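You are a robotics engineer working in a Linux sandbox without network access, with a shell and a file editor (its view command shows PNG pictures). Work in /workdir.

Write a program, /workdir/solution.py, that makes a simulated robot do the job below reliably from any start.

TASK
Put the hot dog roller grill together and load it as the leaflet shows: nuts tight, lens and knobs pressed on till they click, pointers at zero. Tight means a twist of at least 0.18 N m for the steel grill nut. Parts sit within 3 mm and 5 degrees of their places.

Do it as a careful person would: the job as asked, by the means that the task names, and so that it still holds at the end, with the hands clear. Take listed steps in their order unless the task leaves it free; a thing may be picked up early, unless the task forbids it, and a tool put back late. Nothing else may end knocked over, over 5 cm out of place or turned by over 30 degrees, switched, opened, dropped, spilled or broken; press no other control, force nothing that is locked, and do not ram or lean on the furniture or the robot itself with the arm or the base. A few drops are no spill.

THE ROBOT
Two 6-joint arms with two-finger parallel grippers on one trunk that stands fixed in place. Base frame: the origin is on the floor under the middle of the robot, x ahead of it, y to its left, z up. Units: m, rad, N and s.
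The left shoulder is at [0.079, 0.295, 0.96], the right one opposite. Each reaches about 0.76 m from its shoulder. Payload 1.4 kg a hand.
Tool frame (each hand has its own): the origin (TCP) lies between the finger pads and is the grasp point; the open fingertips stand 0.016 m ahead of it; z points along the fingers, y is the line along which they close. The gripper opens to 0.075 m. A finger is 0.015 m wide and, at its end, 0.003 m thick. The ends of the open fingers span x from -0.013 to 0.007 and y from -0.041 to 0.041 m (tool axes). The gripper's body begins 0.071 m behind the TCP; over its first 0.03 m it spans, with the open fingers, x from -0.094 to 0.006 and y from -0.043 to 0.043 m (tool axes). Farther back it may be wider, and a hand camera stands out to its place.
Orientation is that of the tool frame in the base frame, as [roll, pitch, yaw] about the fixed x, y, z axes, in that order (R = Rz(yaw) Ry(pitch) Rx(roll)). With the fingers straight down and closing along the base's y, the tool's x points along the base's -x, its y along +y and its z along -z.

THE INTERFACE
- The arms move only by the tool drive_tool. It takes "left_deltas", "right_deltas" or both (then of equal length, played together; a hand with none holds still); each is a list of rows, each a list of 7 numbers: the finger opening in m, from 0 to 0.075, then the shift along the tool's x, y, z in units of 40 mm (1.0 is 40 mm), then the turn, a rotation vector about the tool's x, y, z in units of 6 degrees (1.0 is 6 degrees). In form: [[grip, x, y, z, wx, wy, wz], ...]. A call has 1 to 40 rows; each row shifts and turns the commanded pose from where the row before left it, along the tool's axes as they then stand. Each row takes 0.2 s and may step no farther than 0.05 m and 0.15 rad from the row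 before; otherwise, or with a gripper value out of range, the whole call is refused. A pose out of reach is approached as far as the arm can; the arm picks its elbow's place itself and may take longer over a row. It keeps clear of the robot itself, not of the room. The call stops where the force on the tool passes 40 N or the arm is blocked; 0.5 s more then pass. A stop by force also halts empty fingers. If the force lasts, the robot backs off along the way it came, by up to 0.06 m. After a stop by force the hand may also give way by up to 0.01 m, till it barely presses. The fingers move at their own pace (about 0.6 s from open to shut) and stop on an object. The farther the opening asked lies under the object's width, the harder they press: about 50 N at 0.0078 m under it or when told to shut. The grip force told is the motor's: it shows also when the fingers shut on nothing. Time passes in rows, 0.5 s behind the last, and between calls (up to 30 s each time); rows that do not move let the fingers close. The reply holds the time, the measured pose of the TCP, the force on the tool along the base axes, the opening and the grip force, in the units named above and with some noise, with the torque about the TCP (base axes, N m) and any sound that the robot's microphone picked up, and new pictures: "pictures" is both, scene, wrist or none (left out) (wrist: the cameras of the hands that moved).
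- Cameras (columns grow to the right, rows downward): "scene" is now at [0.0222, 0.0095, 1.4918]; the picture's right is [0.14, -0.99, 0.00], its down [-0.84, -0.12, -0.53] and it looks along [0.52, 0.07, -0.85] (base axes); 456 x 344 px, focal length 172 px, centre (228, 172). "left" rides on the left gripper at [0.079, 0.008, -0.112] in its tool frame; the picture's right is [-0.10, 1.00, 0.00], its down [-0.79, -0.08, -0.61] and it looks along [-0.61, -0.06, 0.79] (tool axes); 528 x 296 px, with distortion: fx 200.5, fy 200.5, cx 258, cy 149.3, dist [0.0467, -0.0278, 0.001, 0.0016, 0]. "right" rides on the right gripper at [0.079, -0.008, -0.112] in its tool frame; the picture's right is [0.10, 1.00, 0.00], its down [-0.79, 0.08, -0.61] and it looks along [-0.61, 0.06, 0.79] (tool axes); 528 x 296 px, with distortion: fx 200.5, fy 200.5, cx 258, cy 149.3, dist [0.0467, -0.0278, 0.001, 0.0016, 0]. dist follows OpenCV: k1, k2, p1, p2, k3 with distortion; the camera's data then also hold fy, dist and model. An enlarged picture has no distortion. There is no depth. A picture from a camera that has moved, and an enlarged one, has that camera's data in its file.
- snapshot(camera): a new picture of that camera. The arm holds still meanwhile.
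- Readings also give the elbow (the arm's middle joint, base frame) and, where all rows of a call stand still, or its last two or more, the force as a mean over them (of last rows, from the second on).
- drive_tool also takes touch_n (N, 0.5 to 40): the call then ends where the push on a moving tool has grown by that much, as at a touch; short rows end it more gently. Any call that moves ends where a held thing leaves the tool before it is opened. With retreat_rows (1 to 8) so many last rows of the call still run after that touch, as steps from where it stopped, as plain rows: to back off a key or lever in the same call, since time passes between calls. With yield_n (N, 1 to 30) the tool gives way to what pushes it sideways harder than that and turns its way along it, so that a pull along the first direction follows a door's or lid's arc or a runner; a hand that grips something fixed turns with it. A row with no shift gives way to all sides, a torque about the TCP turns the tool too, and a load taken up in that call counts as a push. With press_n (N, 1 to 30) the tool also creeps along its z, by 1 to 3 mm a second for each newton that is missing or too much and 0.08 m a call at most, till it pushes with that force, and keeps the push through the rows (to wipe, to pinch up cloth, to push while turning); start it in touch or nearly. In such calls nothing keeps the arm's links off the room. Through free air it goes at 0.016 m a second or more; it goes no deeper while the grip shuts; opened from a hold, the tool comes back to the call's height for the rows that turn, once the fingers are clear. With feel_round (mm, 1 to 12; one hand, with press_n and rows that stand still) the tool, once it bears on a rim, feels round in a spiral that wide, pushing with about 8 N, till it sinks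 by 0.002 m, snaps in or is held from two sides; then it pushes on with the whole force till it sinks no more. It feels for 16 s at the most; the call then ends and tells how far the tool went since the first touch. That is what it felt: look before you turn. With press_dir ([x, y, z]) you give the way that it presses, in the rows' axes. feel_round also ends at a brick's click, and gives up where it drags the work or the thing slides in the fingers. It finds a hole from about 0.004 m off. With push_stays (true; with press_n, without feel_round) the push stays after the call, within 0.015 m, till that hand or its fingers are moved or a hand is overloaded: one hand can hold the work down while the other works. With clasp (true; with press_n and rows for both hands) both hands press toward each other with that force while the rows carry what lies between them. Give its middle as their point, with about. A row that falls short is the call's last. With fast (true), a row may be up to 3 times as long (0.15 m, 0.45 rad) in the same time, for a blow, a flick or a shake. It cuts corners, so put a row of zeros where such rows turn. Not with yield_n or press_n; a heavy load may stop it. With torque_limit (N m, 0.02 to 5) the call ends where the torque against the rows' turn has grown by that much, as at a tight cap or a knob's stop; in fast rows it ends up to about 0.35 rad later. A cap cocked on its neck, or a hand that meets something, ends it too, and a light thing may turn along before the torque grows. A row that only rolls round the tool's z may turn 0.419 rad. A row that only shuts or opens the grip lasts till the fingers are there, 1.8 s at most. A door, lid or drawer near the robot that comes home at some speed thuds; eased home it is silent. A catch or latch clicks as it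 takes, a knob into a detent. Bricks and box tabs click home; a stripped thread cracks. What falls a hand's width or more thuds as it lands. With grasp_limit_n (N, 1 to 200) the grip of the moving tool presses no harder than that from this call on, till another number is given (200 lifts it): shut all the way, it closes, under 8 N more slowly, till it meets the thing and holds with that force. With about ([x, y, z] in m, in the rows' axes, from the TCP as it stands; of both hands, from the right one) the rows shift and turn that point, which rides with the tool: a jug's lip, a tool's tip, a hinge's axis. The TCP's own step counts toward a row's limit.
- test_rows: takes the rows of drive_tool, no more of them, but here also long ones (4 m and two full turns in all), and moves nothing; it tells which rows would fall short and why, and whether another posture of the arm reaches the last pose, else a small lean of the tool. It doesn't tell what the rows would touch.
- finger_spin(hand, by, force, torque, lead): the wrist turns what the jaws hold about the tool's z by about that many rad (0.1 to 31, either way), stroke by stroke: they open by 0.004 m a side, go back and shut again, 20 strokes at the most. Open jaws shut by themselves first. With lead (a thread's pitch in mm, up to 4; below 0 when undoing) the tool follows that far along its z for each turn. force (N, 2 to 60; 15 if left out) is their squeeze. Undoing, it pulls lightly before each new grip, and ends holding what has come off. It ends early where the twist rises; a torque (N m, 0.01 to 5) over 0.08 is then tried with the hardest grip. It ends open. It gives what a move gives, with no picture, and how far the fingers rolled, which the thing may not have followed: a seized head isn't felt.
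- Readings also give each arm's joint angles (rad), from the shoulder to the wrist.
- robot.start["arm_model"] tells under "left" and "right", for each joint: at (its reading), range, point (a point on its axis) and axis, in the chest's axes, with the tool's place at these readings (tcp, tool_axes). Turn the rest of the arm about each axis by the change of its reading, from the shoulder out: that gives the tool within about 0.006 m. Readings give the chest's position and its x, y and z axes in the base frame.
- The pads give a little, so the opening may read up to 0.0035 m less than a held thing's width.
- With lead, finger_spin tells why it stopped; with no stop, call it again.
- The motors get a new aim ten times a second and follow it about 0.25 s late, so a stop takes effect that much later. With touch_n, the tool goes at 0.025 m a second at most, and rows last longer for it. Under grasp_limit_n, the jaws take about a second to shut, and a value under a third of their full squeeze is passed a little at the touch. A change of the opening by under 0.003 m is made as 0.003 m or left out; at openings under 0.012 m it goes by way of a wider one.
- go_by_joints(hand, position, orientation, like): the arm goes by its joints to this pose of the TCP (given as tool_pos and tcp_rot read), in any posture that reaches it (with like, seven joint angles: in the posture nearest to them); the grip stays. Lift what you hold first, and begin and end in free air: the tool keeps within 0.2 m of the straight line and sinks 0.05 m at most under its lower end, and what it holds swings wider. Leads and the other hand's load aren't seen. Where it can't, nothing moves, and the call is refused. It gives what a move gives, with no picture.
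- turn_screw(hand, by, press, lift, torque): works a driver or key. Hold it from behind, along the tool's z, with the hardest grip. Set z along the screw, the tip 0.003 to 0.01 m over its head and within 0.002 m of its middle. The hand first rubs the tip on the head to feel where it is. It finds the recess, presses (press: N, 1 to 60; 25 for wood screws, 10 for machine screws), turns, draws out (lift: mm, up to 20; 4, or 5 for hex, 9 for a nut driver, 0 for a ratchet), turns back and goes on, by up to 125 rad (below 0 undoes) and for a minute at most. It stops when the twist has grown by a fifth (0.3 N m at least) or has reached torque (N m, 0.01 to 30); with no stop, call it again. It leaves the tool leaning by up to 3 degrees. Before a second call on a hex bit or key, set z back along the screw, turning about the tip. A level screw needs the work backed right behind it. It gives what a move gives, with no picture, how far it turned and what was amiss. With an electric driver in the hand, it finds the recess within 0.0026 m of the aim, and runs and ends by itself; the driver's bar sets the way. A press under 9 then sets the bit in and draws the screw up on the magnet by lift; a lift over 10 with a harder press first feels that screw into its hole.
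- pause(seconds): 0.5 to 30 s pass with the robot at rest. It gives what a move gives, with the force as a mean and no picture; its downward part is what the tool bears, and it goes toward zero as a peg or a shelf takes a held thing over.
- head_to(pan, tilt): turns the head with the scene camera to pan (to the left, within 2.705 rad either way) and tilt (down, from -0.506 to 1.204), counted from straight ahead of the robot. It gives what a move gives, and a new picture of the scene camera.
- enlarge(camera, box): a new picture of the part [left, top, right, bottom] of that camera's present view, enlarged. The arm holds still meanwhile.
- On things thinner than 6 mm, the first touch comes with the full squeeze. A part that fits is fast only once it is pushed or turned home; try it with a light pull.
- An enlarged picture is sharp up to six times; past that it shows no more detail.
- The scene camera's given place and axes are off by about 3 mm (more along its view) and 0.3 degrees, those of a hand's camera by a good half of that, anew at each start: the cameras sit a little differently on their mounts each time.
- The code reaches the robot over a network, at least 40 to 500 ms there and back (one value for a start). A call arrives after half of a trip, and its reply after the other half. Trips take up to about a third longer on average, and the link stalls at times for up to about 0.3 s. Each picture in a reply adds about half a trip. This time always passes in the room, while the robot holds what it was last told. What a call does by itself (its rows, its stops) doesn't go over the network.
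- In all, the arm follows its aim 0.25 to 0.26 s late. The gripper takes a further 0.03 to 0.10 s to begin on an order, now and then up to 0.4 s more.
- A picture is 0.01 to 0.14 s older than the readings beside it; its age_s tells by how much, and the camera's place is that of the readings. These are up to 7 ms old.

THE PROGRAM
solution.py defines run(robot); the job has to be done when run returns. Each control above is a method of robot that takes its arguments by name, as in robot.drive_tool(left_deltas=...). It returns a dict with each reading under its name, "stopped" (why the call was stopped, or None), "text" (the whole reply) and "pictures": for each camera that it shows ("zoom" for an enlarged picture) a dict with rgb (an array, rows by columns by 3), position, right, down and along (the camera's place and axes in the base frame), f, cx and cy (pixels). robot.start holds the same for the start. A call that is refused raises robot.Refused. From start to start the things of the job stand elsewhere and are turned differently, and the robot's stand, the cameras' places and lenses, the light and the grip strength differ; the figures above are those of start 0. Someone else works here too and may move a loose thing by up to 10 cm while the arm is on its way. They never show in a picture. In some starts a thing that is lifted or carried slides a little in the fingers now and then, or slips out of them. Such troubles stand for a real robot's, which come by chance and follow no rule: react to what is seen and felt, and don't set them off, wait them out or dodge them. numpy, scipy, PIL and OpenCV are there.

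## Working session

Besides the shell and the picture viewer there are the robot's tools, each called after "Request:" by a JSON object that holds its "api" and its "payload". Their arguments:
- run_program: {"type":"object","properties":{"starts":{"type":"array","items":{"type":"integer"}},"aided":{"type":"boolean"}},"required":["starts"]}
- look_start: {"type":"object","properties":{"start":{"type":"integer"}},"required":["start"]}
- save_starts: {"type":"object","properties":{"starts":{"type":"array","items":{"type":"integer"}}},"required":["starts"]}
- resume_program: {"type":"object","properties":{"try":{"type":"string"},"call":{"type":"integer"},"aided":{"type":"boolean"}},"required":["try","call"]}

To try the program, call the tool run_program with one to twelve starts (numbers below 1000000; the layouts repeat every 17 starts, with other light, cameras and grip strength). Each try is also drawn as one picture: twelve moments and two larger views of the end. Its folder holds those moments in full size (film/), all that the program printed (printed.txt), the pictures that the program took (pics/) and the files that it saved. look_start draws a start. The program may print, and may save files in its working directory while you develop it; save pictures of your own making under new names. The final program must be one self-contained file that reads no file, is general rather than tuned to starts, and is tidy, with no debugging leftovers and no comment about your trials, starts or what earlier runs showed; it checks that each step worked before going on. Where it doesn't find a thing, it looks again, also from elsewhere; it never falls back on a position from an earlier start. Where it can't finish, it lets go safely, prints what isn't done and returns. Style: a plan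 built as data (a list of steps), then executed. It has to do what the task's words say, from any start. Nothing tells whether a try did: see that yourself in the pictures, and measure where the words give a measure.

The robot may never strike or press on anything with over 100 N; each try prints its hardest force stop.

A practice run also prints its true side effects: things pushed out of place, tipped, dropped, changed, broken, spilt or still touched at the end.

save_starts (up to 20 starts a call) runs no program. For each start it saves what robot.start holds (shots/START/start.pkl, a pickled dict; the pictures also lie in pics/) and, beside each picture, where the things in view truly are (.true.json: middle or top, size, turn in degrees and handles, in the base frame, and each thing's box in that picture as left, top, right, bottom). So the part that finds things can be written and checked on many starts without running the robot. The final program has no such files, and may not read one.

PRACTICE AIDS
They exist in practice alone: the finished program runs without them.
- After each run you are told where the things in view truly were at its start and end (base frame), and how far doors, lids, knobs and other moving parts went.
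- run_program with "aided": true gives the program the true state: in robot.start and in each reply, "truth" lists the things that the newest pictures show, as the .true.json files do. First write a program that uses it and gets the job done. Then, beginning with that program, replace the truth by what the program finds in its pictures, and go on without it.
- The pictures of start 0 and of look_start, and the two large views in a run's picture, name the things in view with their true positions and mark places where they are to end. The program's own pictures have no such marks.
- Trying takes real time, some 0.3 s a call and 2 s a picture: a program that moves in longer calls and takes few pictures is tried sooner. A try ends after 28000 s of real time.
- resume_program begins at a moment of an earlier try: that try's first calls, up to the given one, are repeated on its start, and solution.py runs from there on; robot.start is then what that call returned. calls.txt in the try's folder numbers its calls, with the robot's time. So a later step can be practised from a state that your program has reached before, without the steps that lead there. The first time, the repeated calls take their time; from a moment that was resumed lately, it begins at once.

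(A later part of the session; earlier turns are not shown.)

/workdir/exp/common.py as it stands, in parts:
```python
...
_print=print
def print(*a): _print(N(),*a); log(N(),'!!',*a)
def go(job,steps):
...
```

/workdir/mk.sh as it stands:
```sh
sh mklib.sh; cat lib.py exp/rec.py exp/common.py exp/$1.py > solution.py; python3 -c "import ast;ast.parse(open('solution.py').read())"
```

Request:
{"api": "run_program", "payload": {"starts": [17,19,23,24]}}

```text
start 17: the program crashed; ended at 3 s after 1 calls; force stops 0; side effects: none; picture: runs/018_start17/film.png
truly, at the start (base frame, m): roller grill middle [0.57, 0.015, 0.795], turned -90.0 degrees; black drip pan middle [0.71, -0.352, 0.748], turned -79.0 degrees; grill roller middle [0.462, 0.427, 0.76], turned 2.0 degrees; grill roller middle [0.463, 0.377, 0.76], turned 2.0 degrees; grill roller middle [0.465, 0.327, 0.76], turned 2.0 degrees; grill roller middle [0.467, 0.277, 0.76], turned 2.0 degrees; grill roller middle [0.468, 0.226, 0.76], turned 2.0 degrees; axle cover middle [0.644, 0.315, 0.746], turned -6.0 degrees; axle cover middle [0.768, 0.318, 0.746], turned 57.0 degrees; splash guard middle [0.475, -0.403, 0.782], turned -7.0 degrees; smoked wiener middle [0.468, -0.173, 0.756], turned 0.0 degrees; smoked wiener middle [0.468, -0.223, 0.756], turned 0.0 degrees; smoked wiener middle [0.468, -0.277, 0.756], turned 0.0 degrees; smoked wiener middle [0.468, -0.323, 0.756], turned 0.0 degrees; steel grill nut middle [0.425, 0.138, 0.749], turned -26.0 degrees; grill knob middle [0.367, 0.066, 0.751], turned -109.0 degrees
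truly, at the end (base frame, m): roller grill middle [0.57, 0.015, 0.795], turned -90.0 degrees; black drip pan middle [0.71, -0.352, 0.748], turned -79.0 degrees; grill roller middle [0.462, 0.427, 0.76], turned 2.0 degrees; grill roller middle [0.463, 0.377, 0.76], turned 2.0 degrees; grill roller middle [0.465, 0.327, 0.76], turned 2.0 degrees; grill roller middle [0.467, 0.277, 0.76], turned 2.0 degrees; grill roller middle [0.468, 0.226, 0.76], turned 2.0 degrees; axle cover middle [0.644, 0.315, 0.746], turned -6.0 degrees; axle cover middle [0.768, 0.318, 0.746], turned 57.0 degrees; splash guard middle [0.475, -0.403, 0.782], turned -7.0 degrees; smoked wiener middle [0.468, -0.173, 0.756], turned 0.0 degrees; smoked wiener middle [0.468, -0.223, 0.756], turned 0.0 degrees; smoked wiener middle [0.468, -0.277, 0.756], turned 0.0 degrees; smoked wiener middle [0.468, -0.323, 0.756], turned 0.0 degrees; steel grill nut middle [0.425, 0.138, 0.749], turned -26.0 degrees; grill knob middle [0.367, 0.066, 0.751], turned -109.0 degrees
Traceback (most recent call last):
  File "solution.py", line 2244, in run
    robot=Rec(robot); job=begin(robot); job.survey(); sc=job.scene
                                        ~~~~~~~~~~^^
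  File "solution.py", line 1581, in survey
    arm.swing([PARKED], 0.035)
    ~~~~~~~~~^^^^^^^^^^^^^^^^^
  File "solution.py", line 2150, in swing
    _swing(self,path,*a,**k); log(N(),' swing',self.side[0],'q',F(self.q/DEG,0),'miss',F(offset(self.reading,self.aim)*U),f't {LOG[0].t:.0f}')
                              ~~~^^^^^^^^^^^^^^^^^^^^^^^^^^^^^^^^^^^^^^^^^^^^^^^^^^^^^^^^^^^^^^^^^^^^^^^^^^^^^^^^^^^^^^^^^^^^^^^^^^^^^^^^^^^^^
  File "solution.py", line 2105, in log
    with open('trace.txt','a') as f: print(*a,file=f)
                                     ~~~~~^^^^^^^^^^^
TypeError: print() got an unexpected keyword argument 'file'

start 19: the program crashed; ended at 3 s after 1 calls; force stops 0; side effects: none; picture: runs/018_start19/film.png
truly, at the start (base frame, m): roller grill middle [0.463, 0.343, 0.795], turned -45.0 degrees; black drip pan middle [0.789, 0.213, 0.748], turned 81.0 degrees; grill roller middle [0.21, 0.511, 0.76], turned 45.0 degrees; grill roller middle [0.246, 0.476, 0.76], turned 45.0 degrees; grill roller middle [0.282, 0.44, 0.76], turned 45.0 degrees; axle cover middle [0.354, 0.762, 0.746], turned 179.0 degrees; axle cover middle [0.429, 0.644, 0.746], turned 125.0 degrees; splash guard middle [0.671, -0.024, 0.782], turned 42.0 degrees; smoked wiener middle [0.513, 0.123, 0.756], turned 43.0 degrees; smoked wiener middle [0.547, 0.086, 0.756], turned 43.0 degrees; smoked wiener middle [0.583, 0.047, 0.756], turned 43.0 degrees; smoked wiener middle [0.615, 0.012, 0.756], turned 43.0 degrees; steel grill nut middle [0.258, 0.313, 0.749], turned 66.0 degrees; grill knob middle [0.287, 0.26, 0.751], turned 93.0 degrees; steel grill nut middle [0.391, 0.144, 0.749], turned -49.0 degrees; grill knob middle [0.349, 0.18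, 0.751], turned 41.0 degrees
truly, at the end (base frame, m): roller grill middle [0.463, 0.343, 0.795], turned -45.0 degrees; black drip pan middle [0.789, 0.213, 0.748], turned 81.0 degrees; grill roller middle [0.175, 0.546, 0.76], turned 45.0 degrees; grill roller middle [0.21, 0.511, 0.76], turned 45.0 degrees; grill roller middle [0.246, 0.476, 0.76], turned 45.0 degrees; grill roller middle [0.282, 0.44, 0.76], turned 45.0 degrees; axle cover middle [0.354, 0.762, 0.746], turned 179.0 degrees; axle cover middle [0.429, 0.644, 0.746], turned 125.0 degrees; splash guard middle [0.671, -0.024, 0.782], turned 42.0 degrees; smoked wiener middle [0.513, 0.123, 0.756], turned 43.0 degrees; smoked wiener middle [0.547, 0.086, 0.756], turned 43.0 degrees; smoked wiener middle [0.583, 0.047, 0.756], turned 43.0 degrees; smoked wiener middle [0.615, 0.012, 0.756], turned 43.0 degrees; steel grill nut middle [0.258, 0.313, 0.749], turned 66.0 degrees; grill knob middle [0.287, 0.26, 0.751], turned 93.0 degrees; steel grill nut middle [0.391, 0.144, 0.749], turned -49.0 degrees
Traceback (most recent call last):
  File "solution.py", line 2244, in run
    robot=Rec(robot); job=begin(robot); job.survey(); sc=job.scene
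                                        ~~~~~~~~~~^^
  File "solution.py", line 1581, in survey
    arm.swing([PARKED], 0.035)
    ~~~~~~~~~^^^^^^^^^^^^^^^^^
  File "solution.py", line 2150, in swing
    _swing(self,path,*a,**k); log(N(),' swing',self.side[0],'q',F(self.q/DEG,0),'miss',F(offset(self.reading,self.aim)*U),f't {LOG[0].t:.0f}')
                              ~~~^^^^^^^^^^^^^^^^^^^^^^^^^^^^^^^^^^^^^^^^^^^^^^^^^^^^^^^^^^^^^^^^^^^^^^^^^^^^^^^^^^^^^^^^^^^^^^^^^^^^^^^^^^^^^
  File "solution.py", line 2105, in log
    with open('trace.txt','a') as f: print(*a,file=f)
                                     ~~~~~^^^^^^^^^^^
TypeError: print() got an unexpected keyword argument 'file'

start 23: the program crashed; ended at 3 s after 1 calls; force stops 0; side effects: none; picture: runs/018_start23/film.png
truly, at the start (base frame, m): roller grill middle [0.57, 0.015, 0.795], turned -90.0 degrees; black drip pan middle [0.722, -0.308, 0.748], turned 22.0 degrees; grill roller middle [0.511, 0.449, 0.76], turned -7.0 degrees; grill roller middle [0.505, 0.399, 0.76], turned -7.0 degrees; grill roller middle [0.499, 0.349, 0.76], turned -7.0 degrees; grill roller middle [0.492, 0.3, 0.76], turned -7.0 degrees; grill roller middle [0.486, 0.249, 0.76], turned -7.0 degrees; axle cover middle [0.788, 0.316, 0.746], turned -7.0 degrees; axle cover middle [0.68, 0.339, 0.746], turned 178.0 degrees; splash guard middle [0.502, -0.391, 0.782], turned 3.0 degrees; smoked wiener middle [0.468, -0.173, 0.756], turned 0.0 degrees; smoked wiener middle [0.468, -0.223, 0.756], turned 0.0 degrees; smoked wiener middle [0.468, -0.277, 0.756], turned 0.0 degrees; smoked wiener middle [0.468, -0.323, 0.756], turned 0.0 degrees; steel grill nut middle [0.445, 0.182, 0.749], turned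 -116.0 degrees; grill knob middle [0.36, 0.032, 0.751], turned 140.0 degrees
truly, at the end (base frame, m): roller grill middle [0.57, 0.015, 0.795], turned -90.0 degrees; black drip pan middle [0.722, -0.308, 0.748], turned 22.0 degrees; grill roller middle [0.511, 0.449, 0.76], turned -7.0 degrees; grill roller middle [0.505, 0.399, 0.76], turned -7.0 degrees; grill roller middle [0.499, 0.349, 0.76], turned -7.0 degrees; grill roller middle [0.492, 0.3, 0.76], turned -7.0 degrees; grill roller middle [0.486, 0.249, 0.76], turned -7.0 degrees; axle cover middle [0.788, 0.316, 0.746], turned -7.0 degrees; axle cover middle [0.68, 0.339, 0.746], turned 178.0 degrees; splash guard middle [0.502, -0.391, 0.782], turned 3.0 degrees; smoked wiener middle [0.468, -0.173, 0.756], turned 0.0 degrees; smoked wiener middle [0.468, -0.223, 0.756], turned 0.0 degrees; smoked wiener middle [0.468, -0.277, 0.756], turned 0.0 degrees; smoked wiener middle [0.468, -0.323, 0.756], turned 0.0 degrees; steel grill nut middle [0.445, 0.182, 0.749], turned -116.0 degrees; grill knob middle [0.36, 0.032, 0.751], turned 140.0 degrees
Traceback (most recent call last):
  File "solution.py", line 2244, in run
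    robot=Rec(robot); job=begin(robot); job.survey(); sc=job.scene
                                        ~~~~~~~~~~^^
  File "solution.py", line 1581, in survey
    arm.swing([PARKED], 0.035)
    ~~~~~~~~~^^^^^^^^^^^^^^^^^
  File "solution.py", line 2150, in swing
    _swing(self,path,*a,**k); log(N(),' swing',self.side[0],'q',F(self.q/DEG,0),'miss',F(offset(self.reading,self.aim)*U),f't {LOG[0].t:.0f}')
                              ~~~^^^^^^^^^^^^^^^^^^^^^^^^^^^^^^^^^^^^^^^^^^^^^^^^^^^^^^^^^^^^^^^^^^^^^^^^^^^^^^^^^^^^^^^^^^^^^^^^^^^^^^^^^^^^^
  File "solution.py", line 2105, in log
    with open('trace.txt','a') as f: print(*a,file=f)
                                     ~~~~~^^^^^^^^^^^
TypeError: print() got an unexpected keyword argument 'file'

start 24: the program crashed; ended at 3 s after 1 calls; force stops 0; side effects: none; picture: runs/018_start24/film.png
truly, at the start (base frame, m): roller grill middle [0.57, 0.015, 0.795], turned -90.0 degrees; black drip pan middle [0.678, -0.288, 0.748], turned -165.0 degrees; grill roller middle [0.477, 0.395, 0.76], turned -1.0 degrees; grill roller middle [0.476, 0.345, 0.76], turned -1.0 degrees; grill roller middle [0.476, 0.295, 0.76], turned -1.0 degrees; grill roller middle [0.475, 0.245, 0.76], turned -1.0 degrees; grill roller middle [0.474, 0.194, 0.76], turned -1.0 degrees; axle cover middle [0.635, 0.252, 0.746], turned 9.0 degrees; axle cover middle [0.744, 0.392, 0.746], turned -164.0 degrees; splash guard middle [0.454, -0.39, 0.782], turned 4.0 degrees; smoked wiener middle [0.445, -0.169, 0.756], turned 0.0 degrees; smoked wiener middle [0.445, -0.219, 0.756], turned 0.0 degrees; smoked wiener middle [0.445, -0.272, 0.756], turned 0.0 degrees; smoked wiener middle [0.445, -0.319, 0.756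], turned 0.0 degrees; steel grill nut middle [0.409, 0.142, 0.749], turned -99.0 degrees; grill knob middle [0.402, 0.078, 0.751], turned 98.0 degrees
truly, at the end (base frame, m): roller grill middle [0.57, 0.015, 0.795], turned -90.0 degrees; black drip pan middle [0.678, -0.288, 0.748], turned -165.0 degrees; grill roller middle [0.477, 0.395, 0.76], turned -1.0 degrees; grill roller middle [0.476, 0.345, 0.76], turned -1.0 degrees; grill roller middle [0.476, 0.295, 0.76], turned -1.0 degrees; grill roller middle [0.475, 0.245, 0.76], turned -1.0 degrees; grill roller middle [0.474, 0.194, 0.76], turned -1.0 degrees; axle cover middle [0.635, 0.252, 0.746], turned 9.0 degrees; axle cover middle [0.744, 0.392, 0.746], turned -164.0 degrees; splash guard middle [0.454, -0.39, 0.782], turned 4.0 degrees; smoked wiener middle [0.445, -0.169, 0.756], turned 0.0 degrees; smoked wiener middle [0.445, -0.219, 0.756], turned 0.0 degrees; smoked wiener middle [0.445, -0.272, 0.756], turned 0.0 degrees; smoked wiener middle [0.445, -0.319, 0.756], turned 0.0 degrees; steel grill nut middle [0.409, 0.142, 0.749], turned -99.0 degrees; grill knob middle [0.402, 0.078, 0.751], turned 98.0 degrees
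Traceback (most recent call last):
  File "solution.py", line 2244, in run
    robot=Rec(robot); job=begin(robot); job.survey(); sc=job.scene
                                        ~~~~~~~~~~^^
  File "solution.py", line 1581, in survey
    arm.swing([PARKED], 0.035)
    ~~~~~~~~~^^^^^^^^^^^^^^^^^
  File "solution.py", line 2150, in swing
    _swing(self,path,*a,**k); log(N(),' swing',self.side[0],'q',F(self.q/DEG,0),'miss',F(offset(self.reading,self.aim)*U),f't {LOG[0].t:.0f}')
                              ~~~^^^^^^^^^^^^^^^^^^^^^^^^^^^^^^^^^^^^^^^^^^^^^^^^^^^^^^^^^^^^^^^^^^^^^^^^^^^^^^^^^^^^^^^^^^^^^^^^^^^^^^^^^^^^^
  File "solution.py", line 2105, in log
    with open('trace.txt','a') as f: print(*a,file=f)
                                     ~~~~~^^^^^^^^^^^
TypeError: print() got an unexpected keyword argument 'file'
```

```bash
cd /workdir && sed -i "s/^def print(\*a): _print(N(),\*a); log(N(),'!!',\*a)/def print(*a,**k):\n    if k: return _print(*a,**k)\n    _print(N(),*a); log(N(),'!!',*a)/" exp/common.py && sh mk.sh e13 && cat pm.sh && wc -l mock.py mock_more.py && tail -40 mock_more.py | cut -c1-220
```

```text
# parallel mock
export OMP_NUM_THREADS=1 OPENBLAS_NUM_THREADS=1; sh mklib.sh; echo "$@" | tr ' ' '\n' | timeout 560 xargs -P2 -n1 python3 mock.py 2>&1 | sort -n
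  68 mock.py
   7 mock_more.py
  75 total
S.refind=lambda job,thing:None
S.which=lambda r:START
S.hsnap=lambda *a:None
_d=Robot.drive_tool
def drive_tool(s,**k):
    r=_d(s,**k); r['left_gripper_force']=r['right_gripper_force']=50; return r
Robot.drive_tool=drive_tool; Robot.shut=0.04
```

```bash
cd /workdir && cat src/j_job.py src/k_plan.py
```

```text
# ---------------------------------------------------------------- looking for things with the head

class Lookout:
    """Builds the scene from the head's pictures, and keeps it up to date."""

    def __init__(self, robot):
        self.robot, self.head, self.scene = robot, Head(robot), None
        self.arms = [Arm(robot, side) for side in SIDES]

    def travel(self, arm, q):
        """Swing an arm to the given joint angles, with the other one out of its way."""
        for other in self.arms:
            if other is not arm and not other.held and min(norm(other.q - PARKED), norm(other.q - RAISED)) > 0.2:
                other.swing(route(self.scene, other, PARKED), 0.035)
        arm.swing(route(self.scene, arm, q), 0.025 if arm.held else 0.035)

    def bulk(self):
        """The parts of the robot, as screens for the head's views."""
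        return [(shape, np.eye(4), 0.008) for shape in (CHEST, *[arm.shape() for arm in self.arms])]

    def head_screens(self):
        placed = [(thing.kind.shape, thing.T) for thing in self.scene.things if thing.placed]
        return [(shape, T, 0.002) for shape, T in self.scene.solids()[:2] + placed] + self.bulk()

    def clear_view(self, points):
        """Take the arms out of the head's way."""
        for arm in self.arms:
            postures = arm.q, PARKED, RAISED
            hidden = [arm_shape(arm.side, q).hides(self.head.wide.camera[:3, 3], points, 0.01).mean() for q in postures]
            best = np.argmin(np.add(hidden, (0, 0.01, 0.02)))
            if best:
                self.travel(arm, postures[best])

    def panorama(self):
        self.clear_view(self.scene.spots()[::37])
        return stitch(self.head.tiles(self.scene.leaflet), self.scene.leaflet, (-0.42, 0.24), (-0.6, 0.6))

    def survey(self):
        """Find the grill and all the parts."""
        for arm in self.arms:
            arm.swing([PARKED], 0.035)
        grill = self.head.find_grill()
        self.scene = Scene(grill, self.head.find_leaflet(grill))
        view, screens = self.panorama(), self.head_screens()
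        for kind in KINDS:
            for T in search(kind, view, self.scene.spots(), screens, kind.count):
                self.scene.things.append(Thing(kind, T, resting(kind, T, 2.5, 1.5)))
                self.scene.fixtures += [(kind.stand, level(T, T[2, 3]))] if kind.stand else []

    def sight(self, kind, view, spots, screens):
        """Add to the scene a thing of the kind that a view shows at one of the spots. Returns it, or None."""
        stands = [place for shape, place in self.scene.fixtures if shape is kind.stand]
        for T in search(kind, view, spots, screens, 1, stands):
            thing = Thing(kind, T, resting(kind, T, 3, 2))
            if stands and not any(in_row(T, place) for place in stands):
                ray = T[:3, 3] - view.camera[:3, 3]
                lower = ray * (kind.lying() - kind.rest * MM) / ray[2]
                thing.T = shifted(T, lower)
                thing.doubt[:3, :3] += 0.3 * np.outer(lower, lower)
            self.scene.things.append(thing)
            return thing
        return None

    def find_again(self, thing):
        """Look for a thing near where it was. If it isn't there, it is lost until a wider search finds it."""
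        scene, middle = self.scene, level(thing.T, TABLE_Z)[:3, 3]
        self.clear_view(padded(middle, 0.1))
        scene.things.remove(thing)
        scene.mistakes += [thing.T] * (thing.misses > 2)
        spots = scene.spots()
        found = self.sight(thing.kind, self.head.view(padded(middle, 0.2)), spots[norm(spots - middle) < 0.15],
                           self.head_screens())
        if found and norm(offset(thing.T, found.T)[:2]) < 0.008:
            found.misses = thing.misses

    def overview(self):
        """The head's view of the grill, with its camera set right by the grill's edges."""
        grill = self.scene.grill
        view = self.head.view(padded(apply(grill, np.concatenate(GRILL.corners)), 0.01))
        view.screens = self.bulk()
        parts = [(thing.kind.shape, thing.T, MM) for thing in self.scene.things if thing.placed]
        fit = locate(GRILL, grill, spread(2, 0.3), [view], parts, enough=0.45)
        if fit.share < 0.25 and fit.count > 60:
            raise Trouble("the grill isn't where it was")
        view.camera = grill @ inv(fit.T) @ view.camera
        return view

    def follow_grill(self):
        """Find the grill again, if it has been moved."""
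        try:
            self.overview()
        except Trouble:
            grill = self.scene.grill
            self.clear_view(padded(grill[:3, 3], 0.15))
            view = self.head.view(padded(grill[:3, 3], 0.25))
            fit = locate(GRILL, grill, spread((50, 50, 0.5), (0.1, 0.1, 8)), [view], self.bulk(), samples=12000)
            if fit.share > 0.35:
                self.scene.move_grill(level(fit.T, TABLE_Z))


# ---------------------------------------------------------------- handling things

class Hands(Lookout):
    """Takes things up and puts them down, guided by the hands' cameras."""

    def __init__(self, robot):
        super().__init__(robot)
        self.thing = None  # the one that is being fetched or carried

    def travel_to(self, arm, tool):
        self.travel(arm, arm.solve(tool)[0])

    def hover(self, arm, target, tilt, roll, far):
        """Point the open hand at a target from about so far, tilted away from the shoulder and rolled (degrees)."""
        toward = np.arctan2(*(target - shoulder(arm.side))[1::-1])
        more, back = grid(np.arange(0, 31, 5), np.arange(0, 0.3, 0.03))
        tools = (at(*target) @ turn(EZ, toward) @ FINGERS_DOWN @ turn(EY, -(tilt + more) * DEG)
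                 @ turn(EZ, roll * DEG) @ at(z=-far - back))
        q, room = arm.solve(tools)
        able = (room > 0.01) & (self.scene.clearance(arm, q, 0.075, 0.05) > 0.045)
        if able.any():
            arm.opening = 0.075
            self.travel(arm, q[np.where(able, more / 200 + back, np.inf).argmin()])

    # -- looking with the hands

    def screens(self, arm, but=()):
        """All that may hide something from a hand's camera, except for the given things and shapes."""
        near = [(hand_shape(arm.width), arm.tool())] + ([(arm.held.kind.shape, arm.load())] if arm.held else [])
        return ([(shape, T, 2 * MM) for shape, T in near if shape not in but]
                + [(shape, T, 0.5 * MM) for shape, T in self.scene.solids([arm.held, *but]) if shape not in but])

    def see_grill(self, arm, view, **search):
        fit = arm.observe(GRILL, lambda x: self.scene.grill, [view], spread(0.1, 0.03), self.screens(arm, [GRILL]),
                          0.35, **search)
        if not fit:
            self.overview()
        return fit

    def calibrate(self, arm):
        """Learn where the hand's camera sits, and how the arm's readings differ from its true pose."""
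        if arm.calibrated:
            return
        target, fits = apply(self.scene.grill, (-0.02, 0, 0.05)), []
        for stance in ((25, 0, 0.22), (40, 60, 0.15), (25, -60, 0.15)):
            self.hover(arm, target, *stance)
            if not any(fits):
                view = arm.view(apply(arm.tool(), finger_points(arm.width)[:70]), 2)
                arm.observe(finger_outlines(arm.width), arm.tool, [view], spread(0.3, 0.2))
                self.see_grill(arm, arm.view(padded(target, 0.25)), samples=5000)
            fits.append(self.see_grill(arm, arm.view(apply(self.scene.grill, np.concatenate(GRILL.corners)))))
        if not any(fits):
            raise Trouble(f"the {arm.side} hand's camera doesn't make out the grill")
        arm.calibrated = True

    def see_thing(self, arm, thing):
        kind = thing.kind
        view = arm.view(padded(apply(thing.T, kind.shape.surface()), 0.012))
        fit = arm.observe(kind.shape, lambda x: thing.T, [view], thing.doubt, self.screens(arm, [thing]), 0.3)
        if not fit:
            thing.misses += 1
            raise Trouble(f"the {kind.name} isn't where it was")
        thing.T = fit.T

    def see_held(self, arm, view=None):
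        """Look how the load sits in the fingers, where it may have slid."""
        kind = arm.held.kind
        view = view or arm.view(padded(apply(arm.load(), kind.shape.surface()), 0.008))
        screens = [screen for screen in self.screens(arm) if screen[0] is not kind.shape]
        for slide in (1, 2.5):
            arm.P[arm.GRIP, arm.GRIP] += spread((2, 0, 2), (0, 2.5 if kind.period else 1.5, 0)) * slide ** 2
            if arm.observe(kind.shape, arm.load, [view], spread(0.05, 0.03), screens, 0.28, enough=0.9):
                break

    def see_from_above(self, arm):
        """Let the head tell where the load is along its length, which the hand's camera sees end on."""
        along = np.r_[0.003 * arm.in_hand()[:3, 0], 0, 0, 0]
        arm.P[arm.GRIP, arm.GRIP] += np.outer(along, along)
        arm.observe(arm.held.kind.shape, arm.load, [self.overview()], spread(0.6, 0.4), riding=False)

    def aim_at(self, arm, goal):
        """Look at the load and at the grill around its goal."""
        view = arm.view(padded(apply(np.array([arm.load(), goal]), arm.held.kind.shape.surface()), 0.025))
        self.see_held(arm, view)
        self.see_grill(arm, view)

    def find(self, kind):
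        """The loose things of a kind. If none is known, the head searches the table, and then the hands do."""
        scene = self.scene
        if not scene.loose(kind):
            self.sight(kind, self.panorama(), scene.spots(), self.head_screens())
        for (y, x), arm in itertools.product(itertools.product((0.12, 0.36), (-0.25, -0.02)), self.arms):
            if not scene.loose(kind):
                target = apply(scene.leaflet, (x, SIDES[arm.side] * y, 0))
                self.calibrate(arm)
                self.hover(arm, target, 15, 0, 0.25)
                view, spots = arm.view(padded(target, 0.18)), scene.spots()
                self.sight(kind, view, spots[view.holds(view.project(spots), 20)], self.screens(arm))
        if not scene.loose(kind):
            raise Trouble(f"no {kind.name} is to be seen")
        return scene.loose(kind)

    # -- getting hold of a thing

    def fetch(self, kind, home):
        """Get a thing of the kind into a hand that can put it at home. Returns that arm."""
        for done in range(10):
            plan = plan_fetch(self.scene, self.arms, self.find(kind), home, 2 * done)
            if not plan:
                break
            arms = [plan.first.arm, plan.second.arm] if isinstance(plan, Relay) else [plan.arm]
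            if all(arm.calibrated for arm in arms):
                {Grasp: self.pick, Relay: self.relay, Pull: self.pull}[type(plan)](plan)
            for arm in arms:
                self.calibrate(arm)
            if arms[-1].held:
                return arms[-1]
        raise Trouble(f"no hand gets hold of the {kind.name}")

    def pull(self, pull):
        arm, thing = pull.arm, pull.thing
        self.thing, on_thing, arm.opening = thing, inv(thing.T) @ pull.start, 0
        self.travel_to(arm, arm.above(pull.start, 0.04))
        self.see_thing(arm, thing)
        start = thing.T @ on_thing
        arm.settle(arm.above(start, 0.016), 2, 3, 2, 3)
        arm.settle(start, 2.5, 2, 3, 2)
        for share in (0.33, 0.67, 1):
            miss = arm.move(shifted(start, share * pull.way), 0.005, push=-pull.push * EZ)
            arm.correct(miss * (1, 1, 1, 0, 0, 0), 0.5)
        arm.move(shifted(start, pull.way), 0.005)
        arm.relax()
        arm.move(shifted(arm.tool(), 0.03 * EZ - 0.004 * unit(pull.way)))
        thing.T = pull.end
        self.find_again(thing)

    def pick(self, grasp, giver=None):
        arm, thing, kind = grasp.arm, grasp.thing, grasp.thing.kind
        self.thing, on_thing, arm.opening = thing, inv(thing.T) @ grasp.tool, thing.opening() * MM
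        self.travel_to(arm, arm.above(grasp.tool, 0.045))
        self.see_thing(arm, thing)
        tool = thing.T @ on_thing
        arm.correct(arm.move(arm.above(tool, 0.02)))
        arm.settle(tool, 1.5, 1.2, 1.0, 4)
        miss = offset(np.eye(4), inv(tool) @ arm.tool()) * (1, 0, 1, 0, 1, 0)
        if norm(miss[:3]) > 0.006:
            raise Trouble(f"the fingers don't get down to the {kind.name}")
        arm.jaws(0, grasp_limit_n=kind.squeeze)
        if not arm.grips(kind):
            thing.misses += 2
            raise Trouble(f"the fingers missed the {kind.name}")
        if giver:
            self.release(giver)
        arm.held, arm.lead = thing, np.zeros(6)
        arm.set_grip(inv(grasp.hold @ nudged(np.eye(4), miss)), spread((1, 0.6, 1), (1.5, 2, 1.5)))
        if giver:
            self.travel(giver, PARKED)
        arm.move(arm.above(arm.tool(), 0.035 + thing.astray * kind.entry * MM / 2), 0.008)
        thing.astray = False
        self.see_held(arm)

    def relay(self, relay):
        giver, thing = relay.first.arm, relay.first.thing
        self.pick(relay.first)
        if not relay.in_air:
            return self.set_down(giver, relay.tool @ inv(relay.first.hold))
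        self.travel_to(giver, relay.tool)
        self.see_held(giver)
        thing.doubt = spread(3, 1.5)
        with self.scene.supposing(thing, giver.load(), giver.shape()):
            grasp = plan_grasp(self.scene, thing, relay.second)
            if not grasp:
                raise Trouble(f"the other hand can't take the {thing.kind.name} over")
            self.pick(grasp, giver)

    # -- putting it down

    def goal_for(self, arm, home):
        """Among the load's poses at home that look alike, the best for the arm; None if it reaches none."""
        tool, cost = rate_drops(self.scene, arm, arm.held, home, inv(arm.in_hand())[None], least=1, brushing=20)
        return nearest_twin(arm.held.kind, home, tool[0] @ arm.in_hand()) if np.isfinite(cost[0]) else None

    def set_down(self, arm, place):
        def over(height):
            return arm.above(place @ inv(arm.in_hand()), height * MM)

        thing = arm.held
        self.travel_to(arm, over(35))
        self.see_held(arm)
        arm.settle(over(24), 1.5, 3, 1.5, 2)
        self.lower(arm, over, 22, 0)
        self.release(arm)
        thing.T = level(thing.T, place[2, 3])
        thing.doubt = resting(thing.kind, thing.T, 3, 2)

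    def lay_aside(self, arm, for_good=False):
        """Put the load back where it lay, or else on a free place nearby."""
        thing = arm.held
        places = [thing.T] if thing.T[2, 3] < TABLE_Z + 0.03 else []
        if for_good or not thing.kind.stand:
            free = self.scene.places(thing, arm.load()[:, 3])
            places += list(free[np.argsort(norm(offset(arm.load(), free) * np.repeat((1, 0.05), 3)))[:800:4]])
        for place in places:
            goal = self.goal_for(arm, place)
            if goal is not None:
                return self.set_down(arm, goal)

    def seat(self, arm, home):
        """Bring the load over its home and let it down there."""
        kind, goal = arm.held.kind, self.goal_for(arm, home)
        if goal is None:
            raise Trouble(f"the {kind.name} can't be brought to its place as it is held")

        def over(height):
            return shifted(goal, height * MM * EZ) @ inv(arm.in_hand())

        self.travel_to(arm, over(kind.entry + 24))
        for _ in range(3):
            self.aim_at(arm, goal)
            arm.correct(arm.move(over(kind.entry + 11)), 0.8)
            arm.settle(over(kind.entry + 5), 1.5, 2.5, 0.8, 3)
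            self.aim_at(arm, goal)
            if kind.unguided:
                self.see_from_above(arm)
            arm.settle(over(kind.entry + 3), 0.7, 2.5, 0.5)
            if norm(offset(arm.load(), goal)[:2]) < 2.5 * MM and self.lower(arm, over, kind.entry, kind.proud):
                return
            arm.move(over(kind.entry + 22), 0.008)
        raise Trouble(f"the {kind.name} doesn't go into its place")

    def lower(self, arm, over, height, floor):
        """Let the load down to the floor height in steps, pushing a little where it lags. False if it is blocked."""
        push, moment = 0, arm.moment
        while push < 5 and norm(arm.moment - moment) < 0.35:
            goal = max(height - 7, floor)
            miss = arm.move(over(goal), 0.003, push=-push * EZ)
            height, before = goal - miss[2] / MM, height
            if height < floor + 1.5 and (push > arm.held.kind.weight or arm.held.kind is WIENER):
                return True
            push += 1.2 * (before - height < 3 or goal == floor)
        return height < floor + 2.5

    def release(self, arm):
        """Open the fingers as far as there is room, and lift the hand off."""
        thing, kind = arm.held, arm.held.kind
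        thing.T, arm.held = arm.load(), None
        with suppress(Trouble):
            arm.relax()
        openings = (kind.width + np.linspace(5, 2 * kind.play, 6)) * MM
        rooms = np.array([self.scene.clearance(arm, arm.q[None], opening, 0.003, [thing])[0] for opening in openings])
        arm.jaws(openings[rooms > rooms.max() - 0.5 * MM][-1], grasp_limit_n=200)
        arm.move(arm.above(arm.tool(), 0.035), 0.008)

    def check(self, arm, thing, home):
        """Look with the hand and the head whether a thing sits at home."""
        kind, goal = thing.kind, nearest_twin(thing.kind, home, thing.T)
        view = arm.view(padded(apply(goal, kind.shape.surface()), 0.03))
        self.see_grill(arm, view)
        views, screens = [view, self.overview()], self.screens(arm, [thing])
        doubt = spread(1.5, 1.5) if kind.period else spread((0.4, 0.4, 2), (1, 1, 3))
        fit = locate(kind.shape, goal, doubt, views, screens)
        miss = offset(goal, fit.T)
        thing.T, thing.doubt = fit.T, doubt
        if fit.share < 0.2 and fit.count > 20:
            raise Trouble(f"the {kind.name} isn't at its place")
        if norm(miss[:3]) > 2.8 * MM or norm(miss[3:]) > 4.5 * DEG:
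            raise Trouble(f"the {kind.name} sits {norm(miss[:3]) / MM:.1f} mm and {norm(miss[3:]) / DEG:.1f} degrees off")
        thing.T = goal


# ---------------------------------------------------------------- the steps of the job

class Job(Hands):
    SNAP_PUSHES = 2, 6, 10, 14, 17, 20, 23, 26, 29  # N
    TIGHT = 0.3  # N m over the friction of a free nut; the task asks for 0.18

    def home(self, step):
        return self.scene.grill @ at(*np.multiply(step.place[:3], MM)) @ turn(EZ, step.place[3] * DEG)

    def put(self, step):
        """Put a loose part at the step's place. Returns the part."""
        kind, home = step.kind, self.home(step)
        arm = next((arm for arm in self.arms if arm.held), None) or self.fetch(kind, shifted(home, step.drop * MM * EZ))
        thing = arm.held
        self.seat(arm, shifted(home, step.drop * MM * EZ))
        thing.astray = True
        self.release(arm)
        self.check(arm, thing, shifted(home, kind.proud * MM * EZ))
        thing.placed, thing.astray = True, False
        return thing

    def tighten(self, step, nut):
        """Screw a nut down, stroke by stroke, until it holds against the twist that makes it tight."""
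        nut.T = shifted(self.home(step), MM * EZ)
        arm, tools = max([(arm, plan_strokes(self.scene, arm, nut)) for arm in self.arms], key=lambda p: len(p[1]))
        if len(tools) < 3:
            raise Trouble("no hand can turn the nut")
        self.calibrate(arm)
        arm.opening = 0.05
        self.travel_to(arm, arm.above(tools[0], 0.03))
        self.see_grill(arm, arm.view(padded(nut.T[:3, 3], 0.07)))
        arm.settle(tools[0], 1.5, 2, 1.5, 3)
        free, stiff = [0.05], False
        for _ in range(8 * 45 // (len(tools) - 1)):
            if stiff and self.wring(arm, nut, self.TIGHT + np.median(free)):
                self.lift_off(arm, 0.05)
                return self.check(arm, nut, self.home(step))
            stiff = not stiff and not self.stroke(arm, nut, tools, free)
            reached = norm(offset(tools, arm.tool())[:, 3:]).argmin()
            miss = arm.follow(0.05, tools[reached::-1])
            arm.correct(miss, 0.4)
            if norm(miss[:3]) > 0.005:
                arm.settle(tools[0], 2, 3, 2, 3)
        raise Trouble("the nut doesn't get tight")

    def stroke(self, arm, nut, tools, free):
        """Give a nut one stroke with a light grip, and note the twist among the free ones. False if it resists."""
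        try:
            miss = arm.follow(0, tools[1:], -1.5 * EZ, grasp_limit_n=24, torque_limit=0.15)
        except Trouble:
            return False
        if not arm.grips(NUT):
            raise Trouble("the fingers missed the nut")
        free.append(arm.twist_about(nut.T[:3, 3]))
        return free[-1] < np.median(free) + 0.1 and norm(miss[:2]) < 0.004

    def wring(self, arm, nut, twist):
        """Turn a nut on in small steps with the hardest grip. True once it has held against the twist."""
        arm.jaws(0, grasp_limit_n=200)
        if not arm.grips(NUT):
            raise Trouble("the fingers missed the nut")
        arm.relax()
        start, felt = inv(nut.T) @ arm.tool(), []
        for angle in np.arange(1, 30) * 1.2 * DEG:
            arm.move(nut.T @ turn(EZ, -angle) @ start)
            felt.append(arm.twist_about(nut.T[:3, 3]))
            if min(felt[-2:]) > twist - 0.05 and felt[-1] > twist:
                return True
            if len(felt) > 6 and max(felt[-4:]) < twist / 2.5:
                break
        return False

    def press(self, step, thing):
        """Press a part onto its post with the shut fingertips until it snaps."""
        home = self.home(step)
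        top = apply(home, (0, 0, np.concatenate(thing.kind.shape.corners)[:, 2].max() + thing.kind.proud * MM))
        plan = least(plan_press(self.scene, arm, thing, top) for arm in self.arms)
        if not plan:
            raise Trouble(f"no hand can press the {thing.kind.name} on")
        arm, tool = plan.arm, plan.tool
        self.calibrate(arm)
        arm.opening = 0
        self.travel_to(arm, arm.above(tool, 0.025))
        self.see_grill(arm, arm.view(padded(top, 0.07)))
        arm.settle(arm.above(tool, 0.006), 1, 2.5, 1.5, 4)
        arm.sounds = ""
        for push in self.SNAP_PUSHES:
            miss = arm.move(tool, 0.005, push=-push * EZ)
            if arm.heard_snap() or norm(miss[:2]) > 0.008:
                break
        arm.move(tool, 0.012)
        arm.move(arm.above(tool, 0.035))
        if not arm.heard_snap():
            raise Trouble(f"the {thing.kind.name} hasn't clicked")
        self.check(arm, thing, home)

    # -- after a mishap

    def lift_off(self, arm, opening):
        """Stop pushing, set the fingers and raise the hand."""
        with suppress(Trouble):
            arm.relax()
        arm.jaws(opening, **{"grasp_limit_n": 200} if opening else {})
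        arm.move(arm.above(arm.tool(), 0.035), 0.008)

    def recover(self, keep_hold):
        """Take the hands clear of the work, and look for what is no longer where it was."""
        for arm in self.arms:
            if arm.held:
                with suppress(Trouble):
                    arm.jaws(0)
                if not arm.grips(arm.held.kind):
                    arm.held.T, arm.held = arm.load(), None
            if arm.tool()[2, 3] < TABLE_Z + 0.15:
                around = not arm.held and arm.width > MM
                self.lift_off(arm, max(arm.opening, arm.width + 0.008 * (arm.squeeze > 1)) if around else 0)
        self.follow_grill()
        thing, holding = self.thing, [arm for arm in self.arms if arm.held]
        if holding and not keep_hold:
            self.lay_aside(holding[0])
        elif not holding and thing in self.scene.things and not thing.placed and (thing.misses or not thing.astray):
            self.find_again(thing)

    def persist(self, action, step, *arguments, tries=6):
        """Try an action until it works."""
        for done in range(tries):
            try:
                return action(step, *arguments)
            except (Trouble, self.robot.Refused) as trouble:
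                print(f"{step.name}: {trouble}")
            with suppress(Trouble, self.robot.Refused):
                self.recover(keep_hold=done % 2 == 0)
        raise Trouble("it went wrong too often")

    def withdraw(self):
        """Set down what the hands still hold, and take them clear."""
        for arm in self.arms if self.scene else ():
            with suppress(Trouble, self.robot.Refused):
                if arm.held:
                    self.lay_aside(arm, for_good=True)
                self.travel(arm, PARKED)


# ---------------------------------------------------------------- the plan

@dataclass
class Step:
    """Put a part of a kind at a place in the grill's frame (mm, degrees), and fasten it."""
    name: str
    kind: Kind
    place: tuple
    fasten: str = ""  # the method of Job that fastens it
    drop: float = 0  # how far over its place it is let go


def make_plan():
    sides = ("left", 1), ("right", -1)
    return [
        Step("drip pan", PAN, (BED_X, 0, DECK_Z, 90)),
        *[Step(f"roller {i + 1}", ROLLER, (x, 0, AXLE_Z, 90)) for i, x in enumerate(SLOT_XS[::-1])],
        *[Step(f"{side} axle cover", COVER, (BED_X, j * STUD_Y, WALL_Z, 0)) for side, j in sides],
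        *[Step(f"{side} nut", NUT, (BED_X, j * STUD_Y, WALL_Z + COVER_HEIGHT, 0), "tighten") for side, j in sides],
        Step("lens", LENS, (SHAFT_X, 0, DECK_Z, 0), "press"),
        *[Step(f"{side} knob", KNOB, (SHAFT_X, j * SHAFT_Y, DECK_Z, 0), "press") for side, j in sides],
        Step("splash guard", GUARD, (BRACKET_X, 0, DECK_Z, 90)),
        *[Step(f"wiener {i + 1}", WIENER, (x - 15, 0, 90.7, 90), drop=8) for i, x in enumerate(SLOT_XS[:0:-1])],
    ]


def carry_out(job, step):
    thing = job.persist(job.put, step)
    if step.fasten:
        job.persist(getattr(job, step.fasten), step, thing, tries=3)


def run(robot):
    job, plan = Job(robot), make_plan()
    try:
        job.survey()
        while plan:
            carry_out(job, plan[0])
            plan.pop(0)
        print("The grill is put together and loaded.")
    except (Trouble, robot.Refused) as trouble:
        print(f"Stopped: {trouble}. Not done: {', '.join(step.name for step in plan)}.")
    finally:
        job.withdraw()
```

```bash
cd /workdir && cut -c1-260 mock.py
```

```text
"""kinematic stand-in: python3 mock.py START[:seed] ...  (runs the plan with perfect tracking and perfect sight)"""
import sys,os,pickle,json,glob,time,numpy as np,types
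os.makedirs('/tmp/mock%d'%os.getpid(),exist_ok=True); os.chdir('/tmp/mock%d'%os.getpid())
S=types.ModuleType('sol'); sys.modules['sol']=S; exec(compile(open('/workdir/lib.py').read(),'lib.py','exec'),S.__dict__)
globals().update({k:v for k,v in S.__dict__.items() if not k.startswith('__')})
class Robot:
    class Refused(Exception): pass
    def __init__(s,n):
        s.start=pickle.load(open(f'/workdir/shots/{n}/start.pkl','rb')); s.state={k:v for k,v in s.start.items() if k!='pictures'}; s.state.update(stopped=None,text='',pictures={}); s.job=None; s.worst=(1,'')
        s.T={h:pose(Rotation.from_euler('xyz',s.start[h+'_tcp_rot']).as_matrix(),s.start[h+'_tool_pos']) for h in SIDES}
    def drive_tool(s,**k):
        for h in SIDES:
            for r in k.get(h+'_deltas',[]):
                d=np.array(r[1:])*np.repeat((0.04,6*DEG),3); assert norm(d[:3])<=0.05 and norm(d[3:])<=0.15,d
                s.T[h]=s.T[h]@nudged(np.eye(4),d); s.state['t']+=0.2; t=s.job.thing
                s.state.update({h+'_tool_pos':s.T[h][:3,3].copy(),h+'_tcp_rot':Rotation.from_matrix(s.T[h][:3,:3]).as_euler('xyz'),h+'_gripper_width':r[0] or (t.kind.width*MM if t else 0),h+'_contact_force':np.zeros(3),h+'_moment':np.array([0,0,0.3]),h+'_gripp
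        s.state['t']+=0.7; return dict(s.state)
    def enlarge(s,**k): s.state['t']+=0.3; return dict(stopped=None,text='',pictures={'zoom':dict(s.start['pictures'][k['camera']],dist=None)})
def scene_of(n,seed):
    tr=json.load(open(f'/workdir/shots/{n}/pics/000_scene.true.json'))['things']
    g=[t for t in tr if t['name']=='roller grill'][0]; G=at(*g['centre'][:2],0.74)@turn(EZ,(g['yaw']+90)*DEG)
    sc=Scene(G,G@(at(.136,-.006)@turn(EZ,-5.8*DEG) if n==15 else at(.114,-.002))); K={'pan':PAN,'roller':ROLLER,'cover':COVER,'guard':GUARD,'wiener':WIENER,'nut':NUT,'knob':KNOB}
    for t in tr:
        k=K.get(t['name'].split()[-1])
        if k:
            T=at(*t['centre'][:2],0.74+k.rest*MM)@turn(EZ,(t['yaw']+90*(k in(COVER,KNOB)))*DEG); sc.things.append(Thing(k,T,spread(1,1)))
            if k.stand: sc.fixtures.append((k.stand,T))
    for k,x,y in ((LENS,-.17,0),(KNOB,-.19,-.06),(NUT,-.16,-.12)): sc.things.append(Thing(k,G@at(x,y)@turn(EZ,n*1.3),spread(1,1)))
    if seed:
        for t in sc.things:
            if t.kind in (PAN,COVER):
                for _ in range(200):
                    T=nudged(t.T,np.r_[RNG.uniform(-.04,.04,2),0,0,0,RNG.uniform(-1.57,1.57)])
                    if sc.room(t,T[None],0.01)[0]>0.008: t.T=T; break
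    return sc
def survey(self):
    for arm in self.arms: arm.swing([PARKED],0.035)
    self.scene=scene_of(START,SEED)
def observe(self,shape,place,views,*a,**k): return Fit(place(self.x),np.eye(6)*1e-8,0.8,100)
def find_again(self,t):
    for _ in range(20):
        T=nudged(t.T,np.r_[RNG.normal(size=2)*0.005,0,0,0,RNG.normal()*6*DEG])
        if self.scene.room(t,T[None],0.005)[0]>0: t.T=T; break
    return True
Job.overview=lambda s:None; Job.wring=lambda *a:True; Job.survey=survey; Arm.observe=observe; Job.find_again=find_again; Arm.give=lambda s,q,w=None:np.zeros(6); S.locate=lambda shape,T,*a,**k:Fit(T,np.eye(6)*1e-8,0.8,100)
LINE=[]
def tr(name,f):
    g=getattr(Job,name)
    def h(self,p,*a): LINE.append(f(self,p)); return g(self,p,*a)
    setattr(Job,name,h)
def show(job,T): L=inv(job.scene.grill)@T; return f'({L[0,3]*1e3:.0f},{L[1,3]*1e3:.0f},{heading(L)/DEG%180:.0f})'
tr('pick',lambda j,g:f'{g.arm.side[0]}{g.cost:.0f}'); tr('pull',lambda j,p:f'PULL{"top" if p.push else ""}{show(j,p.thing.T)*VERB}{show(j,p.end)*VERB}'); tr('relay',lambda j,r:f'RELAY{"air"*r.in_air}{show(j,r.tool@inv(r.first.hold))*VERB}')
VERB=int(os.environ.get('VERB',0)); ONLY=os.environ.get('ONLY','').split(',')
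if __name__=='__main__':
    for a in sys.argv[1:]:
        START,SEED=(list(map(int,a.split(':')))+[0])[:2]; RNG=np.random.default_rng(START*100+SEED); robot=Robot(START); robot.job=job=Job(robot); job.survey(); LINE.clear(); t0=time.process_time(); last=None
        job.persist=lambda action,*args,**k:action(*args)
        for step in make_plan():
            home=job.scene.grill@at(*np.multiply(step.place[:3],MM))@turn(EZ,step.place[3]*DEG)
            if step.kind is not last: LINE.append('|'+step.kind.name.split()[-1][:3]); last=step.kind
            try:
                if not any(w in step.name for w in ONLY): raise KeyError
                carry_out(job,step)
            except (Trouble,KeyError) as e:
                if isinstance(e,Trouble): LINE.append(f'**FAIL {e} {show(job,job.scene.loose(step.kind)[0].T)}**')
                t=job.scene.loose(step.kind)[0]; t.T,t.placed=home,True
                for arm in job.arms: arm.held=None
        print(a,' '.join(LINE),f't {robot.state["t"]:.0f} cpu {time.process_time()-t0:.0f}',flush=True)
```

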